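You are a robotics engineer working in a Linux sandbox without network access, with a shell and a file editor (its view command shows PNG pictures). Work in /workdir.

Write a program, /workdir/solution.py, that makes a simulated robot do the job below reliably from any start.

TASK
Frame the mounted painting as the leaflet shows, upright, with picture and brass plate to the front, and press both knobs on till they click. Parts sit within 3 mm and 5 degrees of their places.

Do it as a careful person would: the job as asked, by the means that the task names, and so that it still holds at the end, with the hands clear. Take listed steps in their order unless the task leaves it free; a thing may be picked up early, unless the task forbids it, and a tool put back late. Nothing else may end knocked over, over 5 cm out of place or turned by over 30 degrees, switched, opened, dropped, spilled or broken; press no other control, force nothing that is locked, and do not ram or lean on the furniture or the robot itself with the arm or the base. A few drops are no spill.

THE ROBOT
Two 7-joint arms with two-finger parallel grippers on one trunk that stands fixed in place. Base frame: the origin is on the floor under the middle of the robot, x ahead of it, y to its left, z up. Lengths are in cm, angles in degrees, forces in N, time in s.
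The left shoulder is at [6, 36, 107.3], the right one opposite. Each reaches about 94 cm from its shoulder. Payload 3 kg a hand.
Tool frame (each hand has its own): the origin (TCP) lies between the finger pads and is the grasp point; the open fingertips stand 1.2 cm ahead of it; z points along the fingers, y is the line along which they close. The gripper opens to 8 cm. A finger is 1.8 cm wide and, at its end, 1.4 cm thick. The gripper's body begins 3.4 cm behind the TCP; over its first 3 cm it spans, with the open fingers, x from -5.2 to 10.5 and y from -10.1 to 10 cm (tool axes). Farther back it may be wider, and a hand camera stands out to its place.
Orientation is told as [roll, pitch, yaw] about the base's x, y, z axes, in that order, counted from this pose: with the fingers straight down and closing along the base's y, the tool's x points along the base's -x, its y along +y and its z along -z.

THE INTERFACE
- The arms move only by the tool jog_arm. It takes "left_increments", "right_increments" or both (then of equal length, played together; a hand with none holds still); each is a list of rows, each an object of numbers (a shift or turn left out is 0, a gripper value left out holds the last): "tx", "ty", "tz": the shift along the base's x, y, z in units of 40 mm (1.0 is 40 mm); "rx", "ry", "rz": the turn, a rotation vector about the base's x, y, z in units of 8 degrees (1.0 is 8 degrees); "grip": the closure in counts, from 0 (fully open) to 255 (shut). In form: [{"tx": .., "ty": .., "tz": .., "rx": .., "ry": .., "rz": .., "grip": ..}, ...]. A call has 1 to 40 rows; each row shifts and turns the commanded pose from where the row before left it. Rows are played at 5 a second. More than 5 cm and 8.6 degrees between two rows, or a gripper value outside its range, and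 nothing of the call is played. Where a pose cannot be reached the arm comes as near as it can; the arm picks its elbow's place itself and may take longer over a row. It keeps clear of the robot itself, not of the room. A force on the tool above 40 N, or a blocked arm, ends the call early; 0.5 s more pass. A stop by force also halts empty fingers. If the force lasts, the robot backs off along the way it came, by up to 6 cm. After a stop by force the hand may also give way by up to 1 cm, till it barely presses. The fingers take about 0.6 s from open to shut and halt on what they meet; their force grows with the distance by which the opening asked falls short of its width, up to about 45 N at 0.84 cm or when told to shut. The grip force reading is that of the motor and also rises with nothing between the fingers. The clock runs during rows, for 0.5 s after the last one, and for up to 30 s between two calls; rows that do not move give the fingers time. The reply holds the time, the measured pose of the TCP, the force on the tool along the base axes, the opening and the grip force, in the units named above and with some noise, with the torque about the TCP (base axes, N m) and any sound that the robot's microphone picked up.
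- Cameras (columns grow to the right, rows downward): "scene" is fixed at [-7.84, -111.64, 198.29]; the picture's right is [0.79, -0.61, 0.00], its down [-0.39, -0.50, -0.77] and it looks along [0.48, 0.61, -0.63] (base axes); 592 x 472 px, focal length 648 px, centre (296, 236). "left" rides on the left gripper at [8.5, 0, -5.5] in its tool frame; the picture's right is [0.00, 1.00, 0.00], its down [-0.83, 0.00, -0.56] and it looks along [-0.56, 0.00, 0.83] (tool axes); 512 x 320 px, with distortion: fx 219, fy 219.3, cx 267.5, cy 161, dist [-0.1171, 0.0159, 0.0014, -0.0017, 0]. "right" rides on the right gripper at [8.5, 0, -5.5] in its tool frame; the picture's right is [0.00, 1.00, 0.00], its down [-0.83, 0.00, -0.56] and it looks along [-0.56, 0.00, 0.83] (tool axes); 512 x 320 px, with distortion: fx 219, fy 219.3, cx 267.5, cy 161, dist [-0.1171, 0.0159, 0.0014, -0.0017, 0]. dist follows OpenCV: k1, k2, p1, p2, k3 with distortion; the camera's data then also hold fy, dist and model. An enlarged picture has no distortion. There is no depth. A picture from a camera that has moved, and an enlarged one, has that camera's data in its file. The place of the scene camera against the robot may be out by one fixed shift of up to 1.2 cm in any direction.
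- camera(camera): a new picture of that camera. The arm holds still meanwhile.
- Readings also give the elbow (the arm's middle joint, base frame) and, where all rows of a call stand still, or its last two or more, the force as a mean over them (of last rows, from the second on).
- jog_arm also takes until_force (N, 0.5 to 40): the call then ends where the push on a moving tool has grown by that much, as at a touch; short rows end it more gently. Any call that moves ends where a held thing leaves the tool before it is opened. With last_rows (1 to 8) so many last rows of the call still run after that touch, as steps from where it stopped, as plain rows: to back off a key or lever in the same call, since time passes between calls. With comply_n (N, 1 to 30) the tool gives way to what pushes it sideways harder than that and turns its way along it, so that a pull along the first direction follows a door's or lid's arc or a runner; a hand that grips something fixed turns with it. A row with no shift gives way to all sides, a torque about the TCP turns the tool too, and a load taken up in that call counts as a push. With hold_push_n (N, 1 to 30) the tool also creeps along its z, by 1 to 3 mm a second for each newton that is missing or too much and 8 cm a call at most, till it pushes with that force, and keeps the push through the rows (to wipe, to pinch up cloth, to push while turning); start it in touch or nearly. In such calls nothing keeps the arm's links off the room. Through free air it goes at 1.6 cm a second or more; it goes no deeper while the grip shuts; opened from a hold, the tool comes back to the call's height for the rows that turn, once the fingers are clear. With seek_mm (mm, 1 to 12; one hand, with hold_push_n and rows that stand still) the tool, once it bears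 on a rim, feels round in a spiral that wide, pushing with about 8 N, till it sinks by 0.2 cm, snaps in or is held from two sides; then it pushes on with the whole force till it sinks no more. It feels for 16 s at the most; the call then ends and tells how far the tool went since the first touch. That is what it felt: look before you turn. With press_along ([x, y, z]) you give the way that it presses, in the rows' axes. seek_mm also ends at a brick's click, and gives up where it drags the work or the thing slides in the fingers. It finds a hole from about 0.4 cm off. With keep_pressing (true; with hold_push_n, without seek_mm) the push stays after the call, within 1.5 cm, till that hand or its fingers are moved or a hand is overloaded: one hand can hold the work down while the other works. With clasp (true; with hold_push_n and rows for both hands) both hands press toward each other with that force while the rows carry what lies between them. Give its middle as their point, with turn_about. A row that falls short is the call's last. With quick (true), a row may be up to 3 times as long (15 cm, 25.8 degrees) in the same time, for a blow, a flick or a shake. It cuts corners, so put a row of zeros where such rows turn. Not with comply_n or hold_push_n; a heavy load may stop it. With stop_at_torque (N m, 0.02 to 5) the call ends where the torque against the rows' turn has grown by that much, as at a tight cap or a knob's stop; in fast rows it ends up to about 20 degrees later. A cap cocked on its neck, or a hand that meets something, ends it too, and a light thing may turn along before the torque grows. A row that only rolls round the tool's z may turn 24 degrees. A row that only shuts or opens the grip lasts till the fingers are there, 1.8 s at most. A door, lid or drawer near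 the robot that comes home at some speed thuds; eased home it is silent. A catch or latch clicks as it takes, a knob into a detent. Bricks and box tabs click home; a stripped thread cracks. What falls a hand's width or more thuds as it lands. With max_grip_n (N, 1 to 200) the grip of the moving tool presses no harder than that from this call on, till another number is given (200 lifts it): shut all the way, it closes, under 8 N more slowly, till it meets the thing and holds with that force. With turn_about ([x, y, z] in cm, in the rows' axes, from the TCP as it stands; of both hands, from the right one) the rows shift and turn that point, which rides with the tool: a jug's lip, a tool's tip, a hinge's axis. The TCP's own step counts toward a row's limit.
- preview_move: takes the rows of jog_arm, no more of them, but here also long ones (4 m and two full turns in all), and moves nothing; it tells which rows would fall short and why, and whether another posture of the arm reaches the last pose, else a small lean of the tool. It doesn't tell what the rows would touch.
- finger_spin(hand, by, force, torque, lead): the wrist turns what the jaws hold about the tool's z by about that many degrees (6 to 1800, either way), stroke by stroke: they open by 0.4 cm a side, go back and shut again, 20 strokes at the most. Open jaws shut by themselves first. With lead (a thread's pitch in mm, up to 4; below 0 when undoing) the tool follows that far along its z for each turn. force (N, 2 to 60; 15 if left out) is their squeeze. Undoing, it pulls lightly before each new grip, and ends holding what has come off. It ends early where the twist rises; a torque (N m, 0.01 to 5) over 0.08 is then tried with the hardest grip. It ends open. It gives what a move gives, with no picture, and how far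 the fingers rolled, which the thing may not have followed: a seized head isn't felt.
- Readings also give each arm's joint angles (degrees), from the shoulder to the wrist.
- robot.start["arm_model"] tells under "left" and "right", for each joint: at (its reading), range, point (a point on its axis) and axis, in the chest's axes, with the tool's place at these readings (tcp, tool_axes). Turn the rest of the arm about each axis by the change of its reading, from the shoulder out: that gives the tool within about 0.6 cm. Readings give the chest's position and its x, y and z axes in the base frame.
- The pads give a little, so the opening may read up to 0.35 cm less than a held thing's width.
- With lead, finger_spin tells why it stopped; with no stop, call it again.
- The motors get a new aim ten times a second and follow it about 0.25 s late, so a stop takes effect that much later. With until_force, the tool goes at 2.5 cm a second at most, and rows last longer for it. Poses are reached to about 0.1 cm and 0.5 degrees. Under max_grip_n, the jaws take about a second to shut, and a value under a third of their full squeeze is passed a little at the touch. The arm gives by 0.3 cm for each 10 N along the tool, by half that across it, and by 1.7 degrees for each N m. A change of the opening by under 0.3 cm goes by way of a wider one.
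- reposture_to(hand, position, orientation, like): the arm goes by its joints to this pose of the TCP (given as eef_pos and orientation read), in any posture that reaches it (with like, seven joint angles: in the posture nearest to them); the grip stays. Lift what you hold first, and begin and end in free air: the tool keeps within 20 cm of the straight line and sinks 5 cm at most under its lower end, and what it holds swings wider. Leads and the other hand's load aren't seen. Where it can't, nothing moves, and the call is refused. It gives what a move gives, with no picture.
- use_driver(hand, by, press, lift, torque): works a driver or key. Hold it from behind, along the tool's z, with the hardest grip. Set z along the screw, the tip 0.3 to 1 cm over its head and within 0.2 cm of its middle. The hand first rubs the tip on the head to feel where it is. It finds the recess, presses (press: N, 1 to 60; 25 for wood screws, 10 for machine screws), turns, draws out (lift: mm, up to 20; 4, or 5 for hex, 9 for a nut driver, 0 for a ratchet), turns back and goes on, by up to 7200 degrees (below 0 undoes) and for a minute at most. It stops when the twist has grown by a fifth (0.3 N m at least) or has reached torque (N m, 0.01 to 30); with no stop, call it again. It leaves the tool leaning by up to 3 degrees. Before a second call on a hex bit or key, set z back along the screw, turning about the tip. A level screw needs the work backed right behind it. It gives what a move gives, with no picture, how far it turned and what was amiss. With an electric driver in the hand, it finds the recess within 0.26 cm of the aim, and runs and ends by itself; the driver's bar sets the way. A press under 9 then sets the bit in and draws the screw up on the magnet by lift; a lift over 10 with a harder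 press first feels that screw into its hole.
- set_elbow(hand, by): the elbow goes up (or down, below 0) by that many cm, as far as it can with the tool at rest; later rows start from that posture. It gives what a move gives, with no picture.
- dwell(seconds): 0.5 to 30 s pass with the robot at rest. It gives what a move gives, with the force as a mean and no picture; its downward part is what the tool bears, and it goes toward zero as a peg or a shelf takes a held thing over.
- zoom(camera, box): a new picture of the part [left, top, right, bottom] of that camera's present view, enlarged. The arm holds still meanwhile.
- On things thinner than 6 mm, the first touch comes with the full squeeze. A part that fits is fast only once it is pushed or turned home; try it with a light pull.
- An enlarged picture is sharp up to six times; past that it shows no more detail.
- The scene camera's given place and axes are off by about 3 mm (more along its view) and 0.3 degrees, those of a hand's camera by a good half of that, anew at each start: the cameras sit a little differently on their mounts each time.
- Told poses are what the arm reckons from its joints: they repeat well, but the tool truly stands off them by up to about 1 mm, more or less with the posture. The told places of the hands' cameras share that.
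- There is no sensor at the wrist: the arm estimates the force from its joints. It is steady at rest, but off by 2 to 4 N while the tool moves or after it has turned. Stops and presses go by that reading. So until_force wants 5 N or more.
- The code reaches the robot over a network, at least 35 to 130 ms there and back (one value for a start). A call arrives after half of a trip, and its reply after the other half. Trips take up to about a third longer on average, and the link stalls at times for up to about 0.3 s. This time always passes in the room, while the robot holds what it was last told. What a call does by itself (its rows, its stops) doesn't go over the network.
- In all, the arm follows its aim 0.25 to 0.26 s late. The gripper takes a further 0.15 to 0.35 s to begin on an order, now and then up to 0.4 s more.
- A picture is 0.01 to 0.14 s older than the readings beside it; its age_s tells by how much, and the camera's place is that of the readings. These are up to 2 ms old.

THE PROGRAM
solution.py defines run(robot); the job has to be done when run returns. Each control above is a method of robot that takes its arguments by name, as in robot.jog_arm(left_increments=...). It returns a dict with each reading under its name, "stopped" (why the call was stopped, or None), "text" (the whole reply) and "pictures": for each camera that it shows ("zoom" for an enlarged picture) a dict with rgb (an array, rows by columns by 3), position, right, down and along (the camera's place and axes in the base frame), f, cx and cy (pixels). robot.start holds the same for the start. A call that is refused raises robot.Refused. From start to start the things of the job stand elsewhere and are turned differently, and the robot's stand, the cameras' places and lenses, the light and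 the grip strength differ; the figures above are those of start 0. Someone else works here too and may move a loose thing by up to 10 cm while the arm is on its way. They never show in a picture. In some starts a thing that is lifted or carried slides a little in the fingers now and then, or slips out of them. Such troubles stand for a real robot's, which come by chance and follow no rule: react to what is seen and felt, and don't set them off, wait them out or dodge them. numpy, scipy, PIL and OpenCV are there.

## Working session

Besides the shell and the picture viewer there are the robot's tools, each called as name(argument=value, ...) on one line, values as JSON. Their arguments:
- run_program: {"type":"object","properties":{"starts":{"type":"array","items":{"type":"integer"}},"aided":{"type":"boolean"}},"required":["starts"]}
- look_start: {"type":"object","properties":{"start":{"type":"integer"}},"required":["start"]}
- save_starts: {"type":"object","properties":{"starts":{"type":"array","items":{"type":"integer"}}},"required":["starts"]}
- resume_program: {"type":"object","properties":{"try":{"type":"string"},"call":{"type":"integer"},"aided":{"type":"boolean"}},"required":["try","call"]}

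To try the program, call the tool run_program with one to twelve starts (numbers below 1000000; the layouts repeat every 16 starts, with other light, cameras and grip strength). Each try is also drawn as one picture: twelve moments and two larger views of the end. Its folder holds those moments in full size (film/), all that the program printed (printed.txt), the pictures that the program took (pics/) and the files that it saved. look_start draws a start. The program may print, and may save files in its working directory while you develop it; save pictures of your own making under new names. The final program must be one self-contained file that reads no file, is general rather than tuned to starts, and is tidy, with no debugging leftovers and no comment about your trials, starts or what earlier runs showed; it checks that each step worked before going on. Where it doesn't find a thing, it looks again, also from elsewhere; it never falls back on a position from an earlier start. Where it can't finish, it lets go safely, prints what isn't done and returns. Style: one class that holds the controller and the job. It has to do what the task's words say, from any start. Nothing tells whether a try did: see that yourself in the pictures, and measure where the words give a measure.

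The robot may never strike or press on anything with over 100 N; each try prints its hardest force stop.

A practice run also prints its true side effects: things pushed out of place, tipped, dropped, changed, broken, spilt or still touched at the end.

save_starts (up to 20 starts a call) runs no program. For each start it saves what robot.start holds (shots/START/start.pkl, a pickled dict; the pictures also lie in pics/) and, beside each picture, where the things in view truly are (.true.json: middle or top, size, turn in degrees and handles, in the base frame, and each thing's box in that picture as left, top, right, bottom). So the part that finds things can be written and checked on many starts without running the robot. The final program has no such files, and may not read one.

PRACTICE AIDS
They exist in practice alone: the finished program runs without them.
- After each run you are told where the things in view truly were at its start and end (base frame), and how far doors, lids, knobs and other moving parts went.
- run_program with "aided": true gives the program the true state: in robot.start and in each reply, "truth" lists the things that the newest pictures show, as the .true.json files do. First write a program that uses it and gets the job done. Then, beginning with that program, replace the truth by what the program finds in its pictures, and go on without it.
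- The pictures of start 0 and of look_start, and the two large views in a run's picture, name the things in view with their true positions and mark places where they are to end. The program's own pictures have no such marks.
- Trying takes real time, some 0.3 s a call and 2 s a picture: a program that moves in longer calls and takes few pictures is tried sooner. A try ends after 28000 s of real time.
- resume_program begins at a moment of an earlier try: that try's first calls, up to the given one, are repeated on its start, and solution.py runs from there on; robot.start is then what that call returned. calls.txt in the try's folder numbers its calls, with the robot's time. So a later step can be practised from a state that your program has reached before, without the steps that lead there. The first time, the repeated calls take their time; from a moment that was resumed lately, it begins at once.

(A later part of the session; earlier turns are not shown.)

```bash
cd /workdir && wc -l dev/*.py && cat dev/geo.py
```

```text
   62 dev/base0.py
  734 dev/ctl.py
   67 dev/dbg.py
   37 dev/e1.py
   32 dev/e2.py
   15 dev/e3.py
   27 dev/e4.py
  511 dev/geo.py
    9 dev/ov.py
   13 dev/tl.py
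   21 dev/tl2.py
 1528 total
"""Frames a painting with two arms: plinth, posts, four sheets, rail and knobs."""
import itertools
from types import SimpleNamespace

import cv2
import numpy as np
from scipy.sparse.csgraph import shortest_path
from scipy.spatial.transform import Rotation

# Lengths are in cm and angles in degrees. A pose is a 4 x 4 matrix; a box is a
# pair (pose of its middle, half sizes).
HANDS = ("left", "right")
OTHER = {"left": "right", "right": "left"}
SIDE = {"left": 1, "right": -1}
X, Y, Z = np.eye(3)


def shift(x=0.0, y=0.0, z=0.0):
    pose = np.eye(4)
    pose[:3, 3] = x if np.ndim(x) else (x, y, z)
    return pose


def turn(axis, degrees):
    pose = np.eye(4)
    pose[:3, :3] = Rotation.from_rotvec(np.asarray(axis) * degrees, degrees=True).as_matrix()
    return pose


def placed(x, y, z, yaw=0.0):
    return shift(x, y, z) @ turn(Z, yaw)


def inverse(pose):
    back = np.eye(4)
    back[:3, :3] = pose[:3, :3].T
    back[:3, 3] = -pose[:3, :3].T @ pose[:3, 3]
    return back


def apply(pose, points):
    return np.asarray(points, float) @ pose[:3, :3].T + pose[:3, 3]


def unit(v):
    return v / np.maximum(np.linalg.norm(v, axis=-1, keepdims=True), 1e-9)


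def difference(a, b):
    """Shift and turn (rotation vector, base axes) that lead from pose a to pose b."""
    spin = Rotation.from_matrix(b[:3, :3] @ a[:3, :3].T).as_rotvec(degrees=True)
    return b[:3, 3] - a[:3, 3], spin


def distance(a, b):
    return tuple(float(np.linalg.norm(d)) for d in difference(a, b))


def between(a, b, share):
    step, spin = difference(a, b)
    pose = turn(spin, share) @ a
    pose[:3, 3] = a[:3, 3] + step * share
    return pose


def yaw_of(pose):
    return float(np.degrees(np.arctan2(pose[1, 0], pose[0, 0])))


def box(low, high):
    low, high = np.array(low, float), np.array(high, float)
    return shift((low + high) / 2), np.abs(high - low) / 2


def moved(pose, boxes):
    return [(pose @ middle, half) for middle, half in boxes]


def stacked(boxes):
    return np.array([b[0] for b in boxes]), np.array([b[1] for b in boxes])


def gaps(poses_a, halves_a, poses_b, halves_b):
    """For pairs of boxes, a lower bound of their distance (below 0: they overlap)."""
    ra, rb = poses_a[:, :3, :3], poses_b[:, :3, :3]
    r = np.einsum("nki,nkj->nij", ra, rb)
    t = np.einsum("nki,nk->ni", ra, poses_b[:, :3, 3] - poses_a[:, :3, 3])
    size = np.abs(r)
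    out_a = np.abs(t) - halves_a - np.einsum("nij,nj->ni", size, halves_b)
    out_b = np.abs(np.einsum("nij,ni->nj", r, t)) - halves_b - np.einsum("nij,ni->nj", size, halves_a)
    gap = np.maximum(out_a.max(1), out_b.max(1))
    for out in (out_a, out_b):
        gap = np.where(gap > 0, np.maximum(gap, np.linalg.norm(np.maximum(out, 0), axis=1)), gap)
    for i, j in itertools.product(range(3), repeat=2):
        i1, i2, j1, j2 = (i + 1) % 3, (i + 2) % 3, (j + 1) % 3, (j + 2) % 3
        length = np.sqrt(np.maximum(1 - r[:, i, j] ** 2, 1e-9))
        apart = (np.abs(t[:, i2] * r[:, i1, j] - t[:, i1] * r[:, i2, j])
                 - halves_a[:, i1] * size[:, i2, j] - halves_a[:, i2] * size[:, i1, j]
                 - halves_b[:, j1] * size[:, i, j2] - halves_b[:, j2] * size[:, i, j1])
        gap = np.where(length > 0.05, np.maximum(gap, apart / length), gap)
    return gap


def clearance(poses, halves, obstacles, far=8.0):
    """Least gap to the obstacles for each of N sets of boxes (poses: N x B x 4 x 4)."""
    least = np.full(len(poses), far)
    if obstacles:
        others, other_halves = stacked(obstacles)
        local = np.einsum("oki,nbok->nboi", others[:, :3, :3], poses[:, :, None, :3, 3] - others[:, :3, 3])
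        outside = np.linalg.norm(np.maximum(np.abs(local) - other_halves, 0), axis=-1)
        n, b, o = np.nonzero(outside - np.linalg.norm(halves, axis=1)[:, None] < far)
        if len(n):
            np.minimum.at(least, n, gaps(poses[n, b], halves[b], others[o], other_halves[o]))
    return least


def box_clearance(frames, boxes, obstacles):
    """Least gap to the obstacles of a rigid set of boxes at each of the frames."""
    middles, halves = stacked(boxes)
    return clearance(np.array(frames)[:, None] @ middles, halves, obstacles)


# ---------------------------------------------------------------- the robot

DOWN = turn(Y, 180)
CAMERA = shift(8.5, 0, -5.5) @ turn(Y, -34.1) @ turn(Z, 90)
PALM = [box((-2.8, -10.5, -6.0), (2.8, 10.5, -3.2)), box((-3.5, -10.6, -10.5), (3.5, 10.6, -6.0)),
        box((7.0, -2.0, -8.8), (11.3, 2.0, -4.2)), box((3, -1, -10.5), (8, 1, -6)),
        box((-5.6, -2.6, -9.0), (-2, 2.6, -4.1)), box((-5, -5, -16), (5, 5, -10.5))]
PEDESTAL = [box((-40, -60, 0), (24, 60, 76))] + [box((-8, y - 12, 70), (17, y + 12, 116)) for y in (36, -36)]
EASY_POSTURE = np.array([15.0, 10, 5, 110, 0, 70, -45])


def finger_boxes(opening):
    half = opening / 2
    return [box((-0.95, side * a, low), (0.95, side * b, high)) for side in (1, -1)
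            for a, b, low, high in ((half, half + 1.45, -0.9, 1.2), (half + 0.3, half + 2.7, -3.4, -0.9))]


def tool_pose(position, orientation):
    pose = shift(np.array(position))
    pose[:3, :3] = Rotation.from_euler("xyz", orientation, degrees=True).as_matrix() @ DOWN[:3, :3]
    return pose


def arm_chain(reading, hand):
    """The arm's joint axes and link boxes in the base frame, at the model's joint angles."""
    model = reading["arm_model"][hand]
    chest = shift(np.array(reading["chest position"]))
    chest[:3, :3] = np.array(reading["chest axes"]).T
    points, axes = apply(chest, model["point"]), unit(np.array(model["axis"]) @ chest[:3, :3].T)
    tool = shift(np.array(model["tcp"]))
    tool[:3, :3] = Rotation.from_matrix(np.array(model["tool_axes"]).T).as_matrix()
    tool = chest @ tool

    def frame(origin, z, y):
        pose = shift(origin)
        y = unit(y - z * (y @ z))
        pose[:3, :3] = np.c_[np.cross(y, z), y, z]
        return pose

    reach = tool[:3, 2]
    upper = frame(points[1], unit(points[3] - points[1]), axes[3])
    fore = frame(points[4], axes[4] * np.sign(axes[4] @ (points[3] - points[4])), axes[5])
    wrist = frame(points[4], reach, np.cross(reach, tool[:3, 3] - points[4]))
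    links = [(2, upper, box((-7, -10, 20), (7, 10, 39))),
             (4, fore, box((-6, -6, 16), (6, 6, 42))),
             (4, fore, box((-5.5, -6.5, -5.5), (5.5, 13.5, 18))),
             (5, wrist, box((-5.5, -5.5, -5.5), (13.8, 5.5, 6))),
             (6, tool @ turn(Z, 45), box((-3.3, -9.3, -16), (3.3, 0, -10.7)))]
    return SimpleNamespace(at=np.array(model["at"]), limits=np.array(model["range"]), points=points, axes=axes,
                           tool=tool, links=[(j, pose @ b[0], b[1]) for j, pose, b in links])


def forward(chain, angles):
    """For N postures: how each of the seven links has moved (N x 7 x 4 x 4)."""
    change = np.radians(np.atleast_2d(angles) - chain.at)
    skew = np.cross(np.eye(3)[None], chain.axes[:, None])
    spins = np.eye(3) + np.sin(change)[..., None, None] * skew + (1 - np.cos(change))[..., None, None] * (skew @ skew)
    frames = np.zeros(change.shape + (4, 4))
    frames[..., :3, :3], frames[..., 3, 3] = spins, 1
    frames[..., :3, 3] = chain.points - (spins @ chain.points[..., None])[..., 0]
    for j in range(1, 7):
        frames[:, j] = frames[:, j - 1] @ frames[:, j]
    return frames


def arm_boxes(chain, angles, carried):
    """For N postures: the poses and half sizes of the arm's boxes and of those that the tool carries."""
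    frames = forward(chain, angles)
    links = chain.links + [(6, chain.tool @ middle, half) for middle, half in carried]
    return (frames[:, [link[0] for link in links]] @ np.array([link[1] for link in links]),
            np.array([link[2] for link in links]))


def solve_postures(chain, poses, seeds, rounds=45, relax=0.25):
    """Joint angles that put the tool at each pose, and whether each was reached."""
    angles = np.array(seeds, float)
    low, high = chain.limits[:, 0] + 9, chain.limits[:, 1] - 9
    low[3] = 38
    middle, span = (low + high) / 2, (high - low) / 2
    for left in range(rounds, -1, -1):
        frames = forward(chain, angles)
        tool = frames[:, 6] @ chain.tool
        spin = Rotation.from_matrix(poses[:, :3, :3] @ tool[:, :3, :3].transpose(0, 2, 1)).as_rotvec()
        error = np.c_[(poses[:, :3, 3] - tool[:, :3, 3]) / 40, spin]
        size = np.linalg.norm(error, axis=1, keepdims=True)
        if left == 0:
            return angles, size[:, 0] < 0.003
        axes = (frames[..., :3, :3] @ chain.axes[..., None])[..., 0]
        points = (frames[..., :3, :3] @ chain.points[..., None])[..., 0] + frames[..., :3, 3]
        jacobian = np.concatenate([np.cross(axes, tool[:, None, :3, 3] - points) / 40, axes], axis=2)
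        normal = jacobian.transpose(0, 2, 1) @ jacobian + (1e-4 + 0.02 * size[..., None]) * np.eye(6)
        pull = -((angles - middle) / span) ** 7 - np.radians(angles - EASY_POSTURE) * [0.2, 0, 0.4, 0, 0, 0, 0]
        pull *= relax if left > 6 else 0
        rest = error * np.minimum(1, 0.4 / np.maximum(size, 1e-9)) - (pull[:, None] @ jacobian)[:, 0]
        step = pull + (jacobian @ np.linalg.solve(normal, rest[..., None]))[..., 0]
        angles = np.clip(angles + np.degrees(step), low, high)


def posture_cost(chain, angles):
    """How near to the joints' ends, how stretched and how twisted the postures are."""
    room = np.minimum(angles - chain.limits[:, 0], chain.limits[:, 1] - angles)
    room[..., 3] = np.minimum(room[..., 3], angles[..., 3] - 30)
    twist = ((angles - EASY_POSTURE) / [120, 400, 90, 400, 130, 400, 400]) ** 2
    return (np.maximum(1 - room / 40, 0) ** 2).sum(-1) * 3 + twist.sum(-1)


# ---------------------------------------------------------------- the parts

def box_edges(middle, half, sharp=True):
    """Rows of: both ends of an edge, the normals of its two faces, and 1 if it shows as a crease."""
    rows = []
    for axis, a, b in itertools.product(range(3), (-1, 1), (-1, 1)):
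        along, first, second = np.roll(middle[:3, :3].T, -axis, 0)
        sizes = np.roll(half, -axis)
        centre = middle[:3, 3] + a * sizes[1] * first + b * sizes[2] * second
        rows.append(np.r_[centre - sizes[0] * along, centre + sizes[0] * along, a * first, b * second, sharp])
    return rows


def rim_edges(corners, normal):
    return [np.r_[a, b, normal, normal, 1] for a, b in zip(corners, np.roll(corners, -1, 0))]


def circle(radius, y, z, count=20):
    angle = np.linspace(0, 2 * np.pi, count, endpoint=False)
    return np.c_[radius * np.cos(angle), y + radius * np.sin(angle), np.full(count, z)]


def turned_edges(profile):
    """Edges of a body turned about z from (radius, z) pairs; they show only on its outline."""
    rings = np.array([circle(radius, 0, z) for radius, z in profile])
    ahead = np.roll(rings, -1, 1)
    normals = unit(np.cross(ahead[:-1] + ahead[1:] - rings[:-1] - rings[1:], rings[1:] - rings[:-1]))
    rows = []
    for i, k in itertools.product(range(len(profile) - 1), range(rings.shape[1])):
        rows.append(np.r_[rings[i, k], rings[i + 1, k], normals[i, k], normals[i, k - 1], 0])
        if i:
            rows.append(np.r_[rings[i, k], ahead[i, k], normals[i, k], normals[i - 1, k], 0])
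    return rows


def rectangle(half_x, half_y, y, z):
    return np.array([(-half_x, y - half_y, z), (half_x, y - half_y, z), (half_x, y + half_y, z), (-half_x, y + half_y, z)])


# A part's axes are those it has in the finished frame: x to the back, z up. A post's
# grooves face its +y. The plinth's origin is on its top, every other part's at its foot.
SOCKET_Y, PLINTH_HEIGHT = 6.9, 2.4
POST_HEIGHT, TENON, DOWEL = 18.0, 1.8, 2.2
SHEET_WIDTH, SHEET_HEIGHT, SLOT_FLOOR = 12.7, 17.8, 0.6
RAIL_HEIGHT, KNOB_HEIGHT = 1.4, 2.2
GROOVE_X = {"board": 0.99, "painting": 0.33, "mount": -0.33, "pane": -0.99}


def make_shapes():
    def shape(boxes, edges):
        return SimpleNamespace(boxes=boxes, edges=np.array(edges))

    plinth = box((-4, -10.5, -PLINTH_HEIGHT), (4, 10.5, 0))
    sockets = [e for y in (SOCKET_Y, -SOCKET_Y) for e in rim_edges(rectangle(1.14, 0.74, y, 0), Z)]
    post = box((-1.6, -1.1, 0), (1.6, 1.1, POST_HEIGHT))
    tenon = box((-1.1, -0.7, -TENON), (1.1, 0.7, 0))
    tip = POST_HEIGHT + DOWEL
    dowel = turned_edges([(0.4, POST_HEIGHT), (0.4, tip - 0.25), (0.28, tip), (0.01, tip)])
    unbroken = [e for e in box_edges(*post) if not (e[1] > 0 and e[4] > 0 and e[2] == e[5])]
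    rail = box((-1.8, -8.8, 0), (1.8, 8.8, RAIL_HEIGHT))
    holes = [e for y in (SOCKET_Y, -SOCKET_Y) for e in rim_edges(circle(0.5, y, RAIL_HEIGHT, 12), Z)]
    knob = [(0.01, 0), (0.9, 0), (0.9, 1.1), (1.1, 1.5), (1.1, 1.75), (0.85, 2.0), (0.45, 2.16), (0.01, KNOB_HEIGHT)]
    block = box((-3, -4, 0), (3, 4, 2.6))
    shapes = {
        "plinth": shape([plinth], box_edges(*plinth) + sockets),
        "post": shape([post, tenon, box((-0.3, -0.3, POST_HEIGHT), (0.3, 0.3, tip))],
                      unbroken + [e for e in box_edges(*tenon) if min(e[2], e[5]) < -1] + dowel),
        "rail": shape([rail], box_edges(*rail) + holes),
        "knob": shape([box((-1.0, -1.0, 0), (1.0, 1.0, KNOB_HEIGHT))], turned_edges(knob)),
        "block": shape([block], box_edges(*block)),
        "leaflet": shape([box((-0.3, -22, 0), (0.3, 22, 31))], []),
    }
    for name in GROOVE_X:
        half = 0.15 if name == "board" else 0.1
        sheet = box((-half, -SHEET_WIDTH / 2, 0), (half, SHEET_WIDTH / 2, SHEET_HEIGHT))
        shapes[name] = shape([sheet], box_edges(*sheet, sharp=False))
    return shapes


SHAPES = make_shapes()


def new_part(kind, pose):
    return SimpleNamespace(kind=kind, pose=pose, holder=None, in_hand=None, seat=None, block=None)


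def boxes_of(parts):
    return [b for part in parts for b in moved(part.pose, SHAPES[part.kind].boxes)]


def corners_of(boxes):
    signs = np.array(list(itertools.product((-1, 1), repeat=3)))
    return np.concatenate([apply(middle, signs * half) for middle, half in boxes])


def middle_of(part):
    return (part.pose @ SHAPES[part.kind].boxes[0][0])[:3, 3]


# ---------------------------------------------------------------- seeing

def project(view, points):
    local = (points - view.pose[:3, 3]) @ view.pose[:3, :3]
    return local[..., :2] / np.maximum(local[..., 2:], 0.1) * view.focal + view.centre


def in_picture(view, pixels, border=0):
    return ((pixels > border) & (pixels < np.array(view.rgb.shape[1::-1]) - 1 - border)).all(-1)


def sample(image, pixels):
    flat = pixels.reshape(-1, pixels.shape[-2], 2).astype(np.float32)
    values = cv2.remap(image, flat, None, cv2.INTER_LINEAR, borderMode=cv2.BORDER_REPLICATE)
    return values.reshape(pixels.shape[:-1] + image.shape[2:])


def hidden(eye, points, boxes, grow=0.0):
    """Which of the points lie behind one of the boxes as seen from the eye."""
    if not boxes or not len(points):
        return np.zeros(len(points), bool)
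    poses, halves = stacked(boxes)
    halves = (halves + grow)[:, None]
    start = np.einsum("bki,bk->bi", poses[:, :3, :3], eye - poses[:, :3, 3])[:, None]
    ray = (points - eye) @ poses[:, :3, :3]
    ray[np.abs(ray) < 1e-9] = 1e-9
    a, b = (-halves - start) / ray, (halves - start) / ray
    enter, leave = np.minimum(a, b).max(-1), np.maximum(a, b).min(-1)
    return ((enter < leave) & (enter > 0) & (enter < 1)).any(0)


def edge_points(view, group, others, spacing=7.0):
    """Points on the visible edges of a group of parts, with the edges' directions and numbers."""
    eye = view.pose[:3, 3]
    ends, seen = [], []
    for part in group:
        edges = SHAPES[part.kind].edges
        sight = unit(apply(inverse(part.pose), eye) - (edges[:, :3] + edges[:, 3:6]) / 2)
        first, second = (sight * edges[:, 6:9]).sum(1), (sight * edges[:, 9:12]).sum(1)
        seen.append((first * second <= 0) | ((edges[:, 12] > 0) & (np.minimum(first, second) > 0.12)))
        ends.append(apply(part.pose, edges[:, :6].reshape(-1, 2, 3)))
    ends = np.concatenate(ends)[np.concatenate(seen)]
    length = np.linalg.norm(np.diff(project(view, ends), axis=1)[:, 0], axis=1)
    counts = np.where(length > 1.5, np.clip(length / spacing, 1, 120), 0).astype(int)
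    number = np.repeat(np.arange(len(ends)), counts)
    share = (np.arange(len(number)) - (np.cumsum(counts) - counts)[number] + 0.5) / counts[number]
    along = (ends[:, 1] - ends[:, 0])[number]
    points = ends[number, 0] + share[:, None] * along
    keep = in_picture(view, project(view, points), 4) & ((points - eye) @ view.pose[:3, 2] > 3)
    solid = [p for p in group + others if p.kind != "pane"]
    keep[keep] = ~(hidden(eye, points[keep], boxes_of([p for p in solid if p.kind != "knob"]), -0.04)
                   | hidden(eye, points[keep], view.robot, 0.15))
    return points[keep], unit(along[keep]), number[keep]


def edge_normals(view, points, directions):
    pixels = project(view, points)
    tangent = unit(project(view, points + 0.01 * directions) - pixels + 1e-9)
    return pixels, tangent[..., ::-1] * [-1, 1]


def edge_offsets(view, pixels, normals, number, reach):
    """How far along its normal the likeliest picture edge lies from each pixel, and its strength."""
    steps = np.arange(-reach - 2, reach + 2.1, 0.5)
    line = pixels[:, None] + steps[:, None] * normals[:, None]
    beside = 2 * (normals[:, ::-1] * [-1, 1])[:, None]
    profile = sum(sample(view.lab, line + k * beside) for k in (-1, 0, 1)) / 3
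    slope = np.linalg.norm(profile[:, 2:] - profile[:, :-2], axis=-1)
    same = (number[1:] == number[:-1])[:, None]
    pooled = slope.copy()
    pooled[1:] += 0.5 * np.where(same, slope[:-1], slope[1:])
    pooled[:-1] += 0.5 * np.where(same, slope[1:], slope[:-1])
    pooled[[0, -1]] += 0.5 * slope[[0, -1]]
    before, here, after = pooled[:, :-2] / 2, pooled[:, 1:-1] / 2, pooled[:, 2:] / 2
    steps = steps[2:-2]
    merit = np.where((here > before) & (here >= after), here / (here + 3), 0) * np.exp(-0.7 * (steps / reach) ** 2)
    rows, best = np.arange(len(merit)), merit.argmax(1)
    before, here, after = before[rows, best], here[rows, best], after[rows, best]
    offsets = steps[best] + 0.25 * np.clip((after - before) / np.maximum(2 * here - before - after, 1e-6), -1, 1)
    return offsets, np.where(merit[rows, best] > 0, here, 0)


def edge_field(view, blur):
    """The picture's edges as a blurred field of doubled gradient angles."""
    dx, dy = (cv2.Sobel(view.lab, cv2.CV_32F, k, 1 - k) / 8 for k in (1, 0))
    xx, yy, xy = (dx * dx).sum(-1), (dy * dy).sum(-1), (dx * dy).sum(-1)
    return cv2.GaussianBlur(np.dstack([xx - yy, 2 * xy]) / (xx + yy + 2.5)[..., None], (0, 0), blur)


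def move_group(group, motion):
    for part in group:
        part.pose = motion @ part.pose


def search(views, group, others, motions, grain):
    """Moves the group by that one of the motions which lays its edges best on the pictures' edges."""
    scores = np.zeros(len(motions))
    for view in views:
        points, directions, _ = edge_points(view, group, others, 10.0)
        if len(points) < 5:
            continue
        field = edge_field(view, max(1.0, grain * view.focal / np.median(np.linalg.norm(points - view.pose[:3, 3], axis=1))))
        spins = motions[:, :3, :3].transpose(0, 2, 1)
        pixels, normals = edge_normals(view, points @ spins + motions[:, None, :3, 3], directions @ spins)
        doubled = np.stack([normals[..., 0] ** 2 - normals[..., 1] ** 2, 2 * normals[..., 0] * normals[..., 1]], -1)
        scores += ((sample(field, pixels) * doubled).sum(-1) * in_picture(view, pixels)).sum(1)
    move_group(group, motions[scores.argmax()])


def plane_motions(frame, reach, step, swing, swing_step):
    """Shifts along a frame's x and y with turns about its z, as motions in the base frame."""
    offsets = np.arange(-reach, reach + 1e-6, step)
    shifts = np.array([shift(x, y) for x in offsets for y in offsets])
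    turns = np.array([turn(Z, a) for a in np.arange(-swing, swing + 1e-6, swing_step)])
    return frame @ (shifts[:, None] @ turns).reshape(-1, 4, 4) @ inverse(frame)


def small_motion(vector):
    return shift(vector[:3]) @ turn(vector[3:6], np.degrees(1))


def fit(views, bodies, others, camera_slack=(0.0, 0.0, 0.0), reaches=(9, 6, 4, 3, 2.5, 2.5)):
    """Lays the edges of rigid groups of parts on the pictures' edges by least squares.

    A body is (group, frame, slack): how far the group may shift along and turn about the
    frame's axes. camera_slack tells how far each camera may shift, turn and change its focal
    length. Returns, for each body, the share of its edge points that lie on an edge and their
    number, and each camera's change.
    """
    cameras = sorted({view.camera for view in views})
    slack = [np.r_[body[2][:3], np.radians(body[2][3:])] for body in bodies]
    slack += [np.r_[[camera_slack[0]] * 3, [np.radians(camera_slack[1])] * 3, camera_slack[2]]] * len(cameras)
    stiffness = 1 / np.maximum(np.concatenate(slack), 1e-6) ** 2
    total = np.zeros(len(stiffness))
    everything = [part for body in bodies for part in body[0]] + others
    for reach in reaches:
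        rows, misses, weights, tallies = [], [], [], np.zeros((len(bodies), 2))
        for view, (b, (group, frame, _)) in itertools.product(views, enumerate(bodies)):
            rest = [part for part in everything if not any(part is member for member in group)]
            points, directions, number = edge_points(view, group, rest)
            if len(points) < 2:
                continue
            pixels, normals = edge_normals(view, points, directions)
            offsets, strength = edge_offsets(view, pixels, normals, number, reach)
            local = apply(inverse(view.pose), points)
            scale = view.focal / local[:, 2:]
            outward = ((pixels - view.centre) * normals).sum(1, keepdims=True)
            slope = np.c_[normals * scale, -outward / local[:, 2:]]
            in_frame = slope @ view.pose[:3, :3].T @ frame[:3, :3]
            row = np.zeros((len(points), len(total)))
            row[:, 6 * b:6 * b + 6] = np.c_[in_frame, np.cross(apply(inverse(frame), points), in_frame)]
            first = 6 * len(bodies) + 7 * cameras.index(view.camera)
            row[:, first:first + 7] = np.c_[-slope, -np.cross(local, slope), outward]
            variance = (0.3 ** 2 + (0.02 * scale[:, 0]) ** 2) * np.maximum(1, np.bincount(number)[number] / 5)
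            rows.append(row)
            misses.append(offsets)
            weights.append(np.clip(strength - 0.7, 0, 2.5) / 2.5 / variance)
            tallies[b] += ((strength > 1.0) & (np.abs(offsets) < np.maximum(1.5, 0.04 * scale[:, 0]))).sum(), len(points)
        if not rows:
            break
        rows, misses, weights = np.concatenate(rows), np.concatenate(misses), np.concatenate(weights)
        step = np.zeros(len(total))
        for width in (1.0, 0.5, 0.35, 0.3):
            weight = weights / (1 + ((misses - rows @ step) / (width * reach)) ** 2) ** 2
            step = np.linalg.solve(rows.T @ (rows * weight[:, None]) + np.diag(stiffness),
                                   rows.T @ (misses * weight) - stiffness * total)
        total += step
        for b, (group, frame, _) in enumerate(bodies):
            move_group(group, frame @ small_motion(step[6 * b:6 * b + 6]) @ inverse(frame))
        for view in views:
            change = step[6 * len(bodies) + 7 * cameras.index(view.camera):][:7]
            view.pose, view.focal = view.pose @ small_motion(change), view.focal * (1 + change[6])
    matches = [(found / max(count, 1), int(count)) for found, count in tallies]
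    return matches, dict(zip(cameras, total[6 * len(bodies):].reshape(-1, 7)))


def make_view(camera, picture, robot_boxes, error=np.eye(4), focal_scale=1.0):
    pose = shift(np.array(picture["position"]))
    pose[:3, :3] = Rotation.from_matrix(np.c_[picture["right"], picture["down"], picture["along"]]).as_matrix()
    rgb = np.asarray(picture["rgb"])
    lab = cv2.cvtColor(cv2.GaussianBlur(rgb.astype(np.float32) / 255, (0, 0), 0.8), cv2.COLOR_RGB2Lab)
    return SimpleNamespace(camera=camera, rgb=rgb, lab=lab * np.float32([0.8, 1, 1]), pose=pose @ error,
                           focal=picture["f"] * focal_scale, centre=np.array([picture["cx"], picture["cy"]]) - 0.5,
                           robot=robot_boxes)
```

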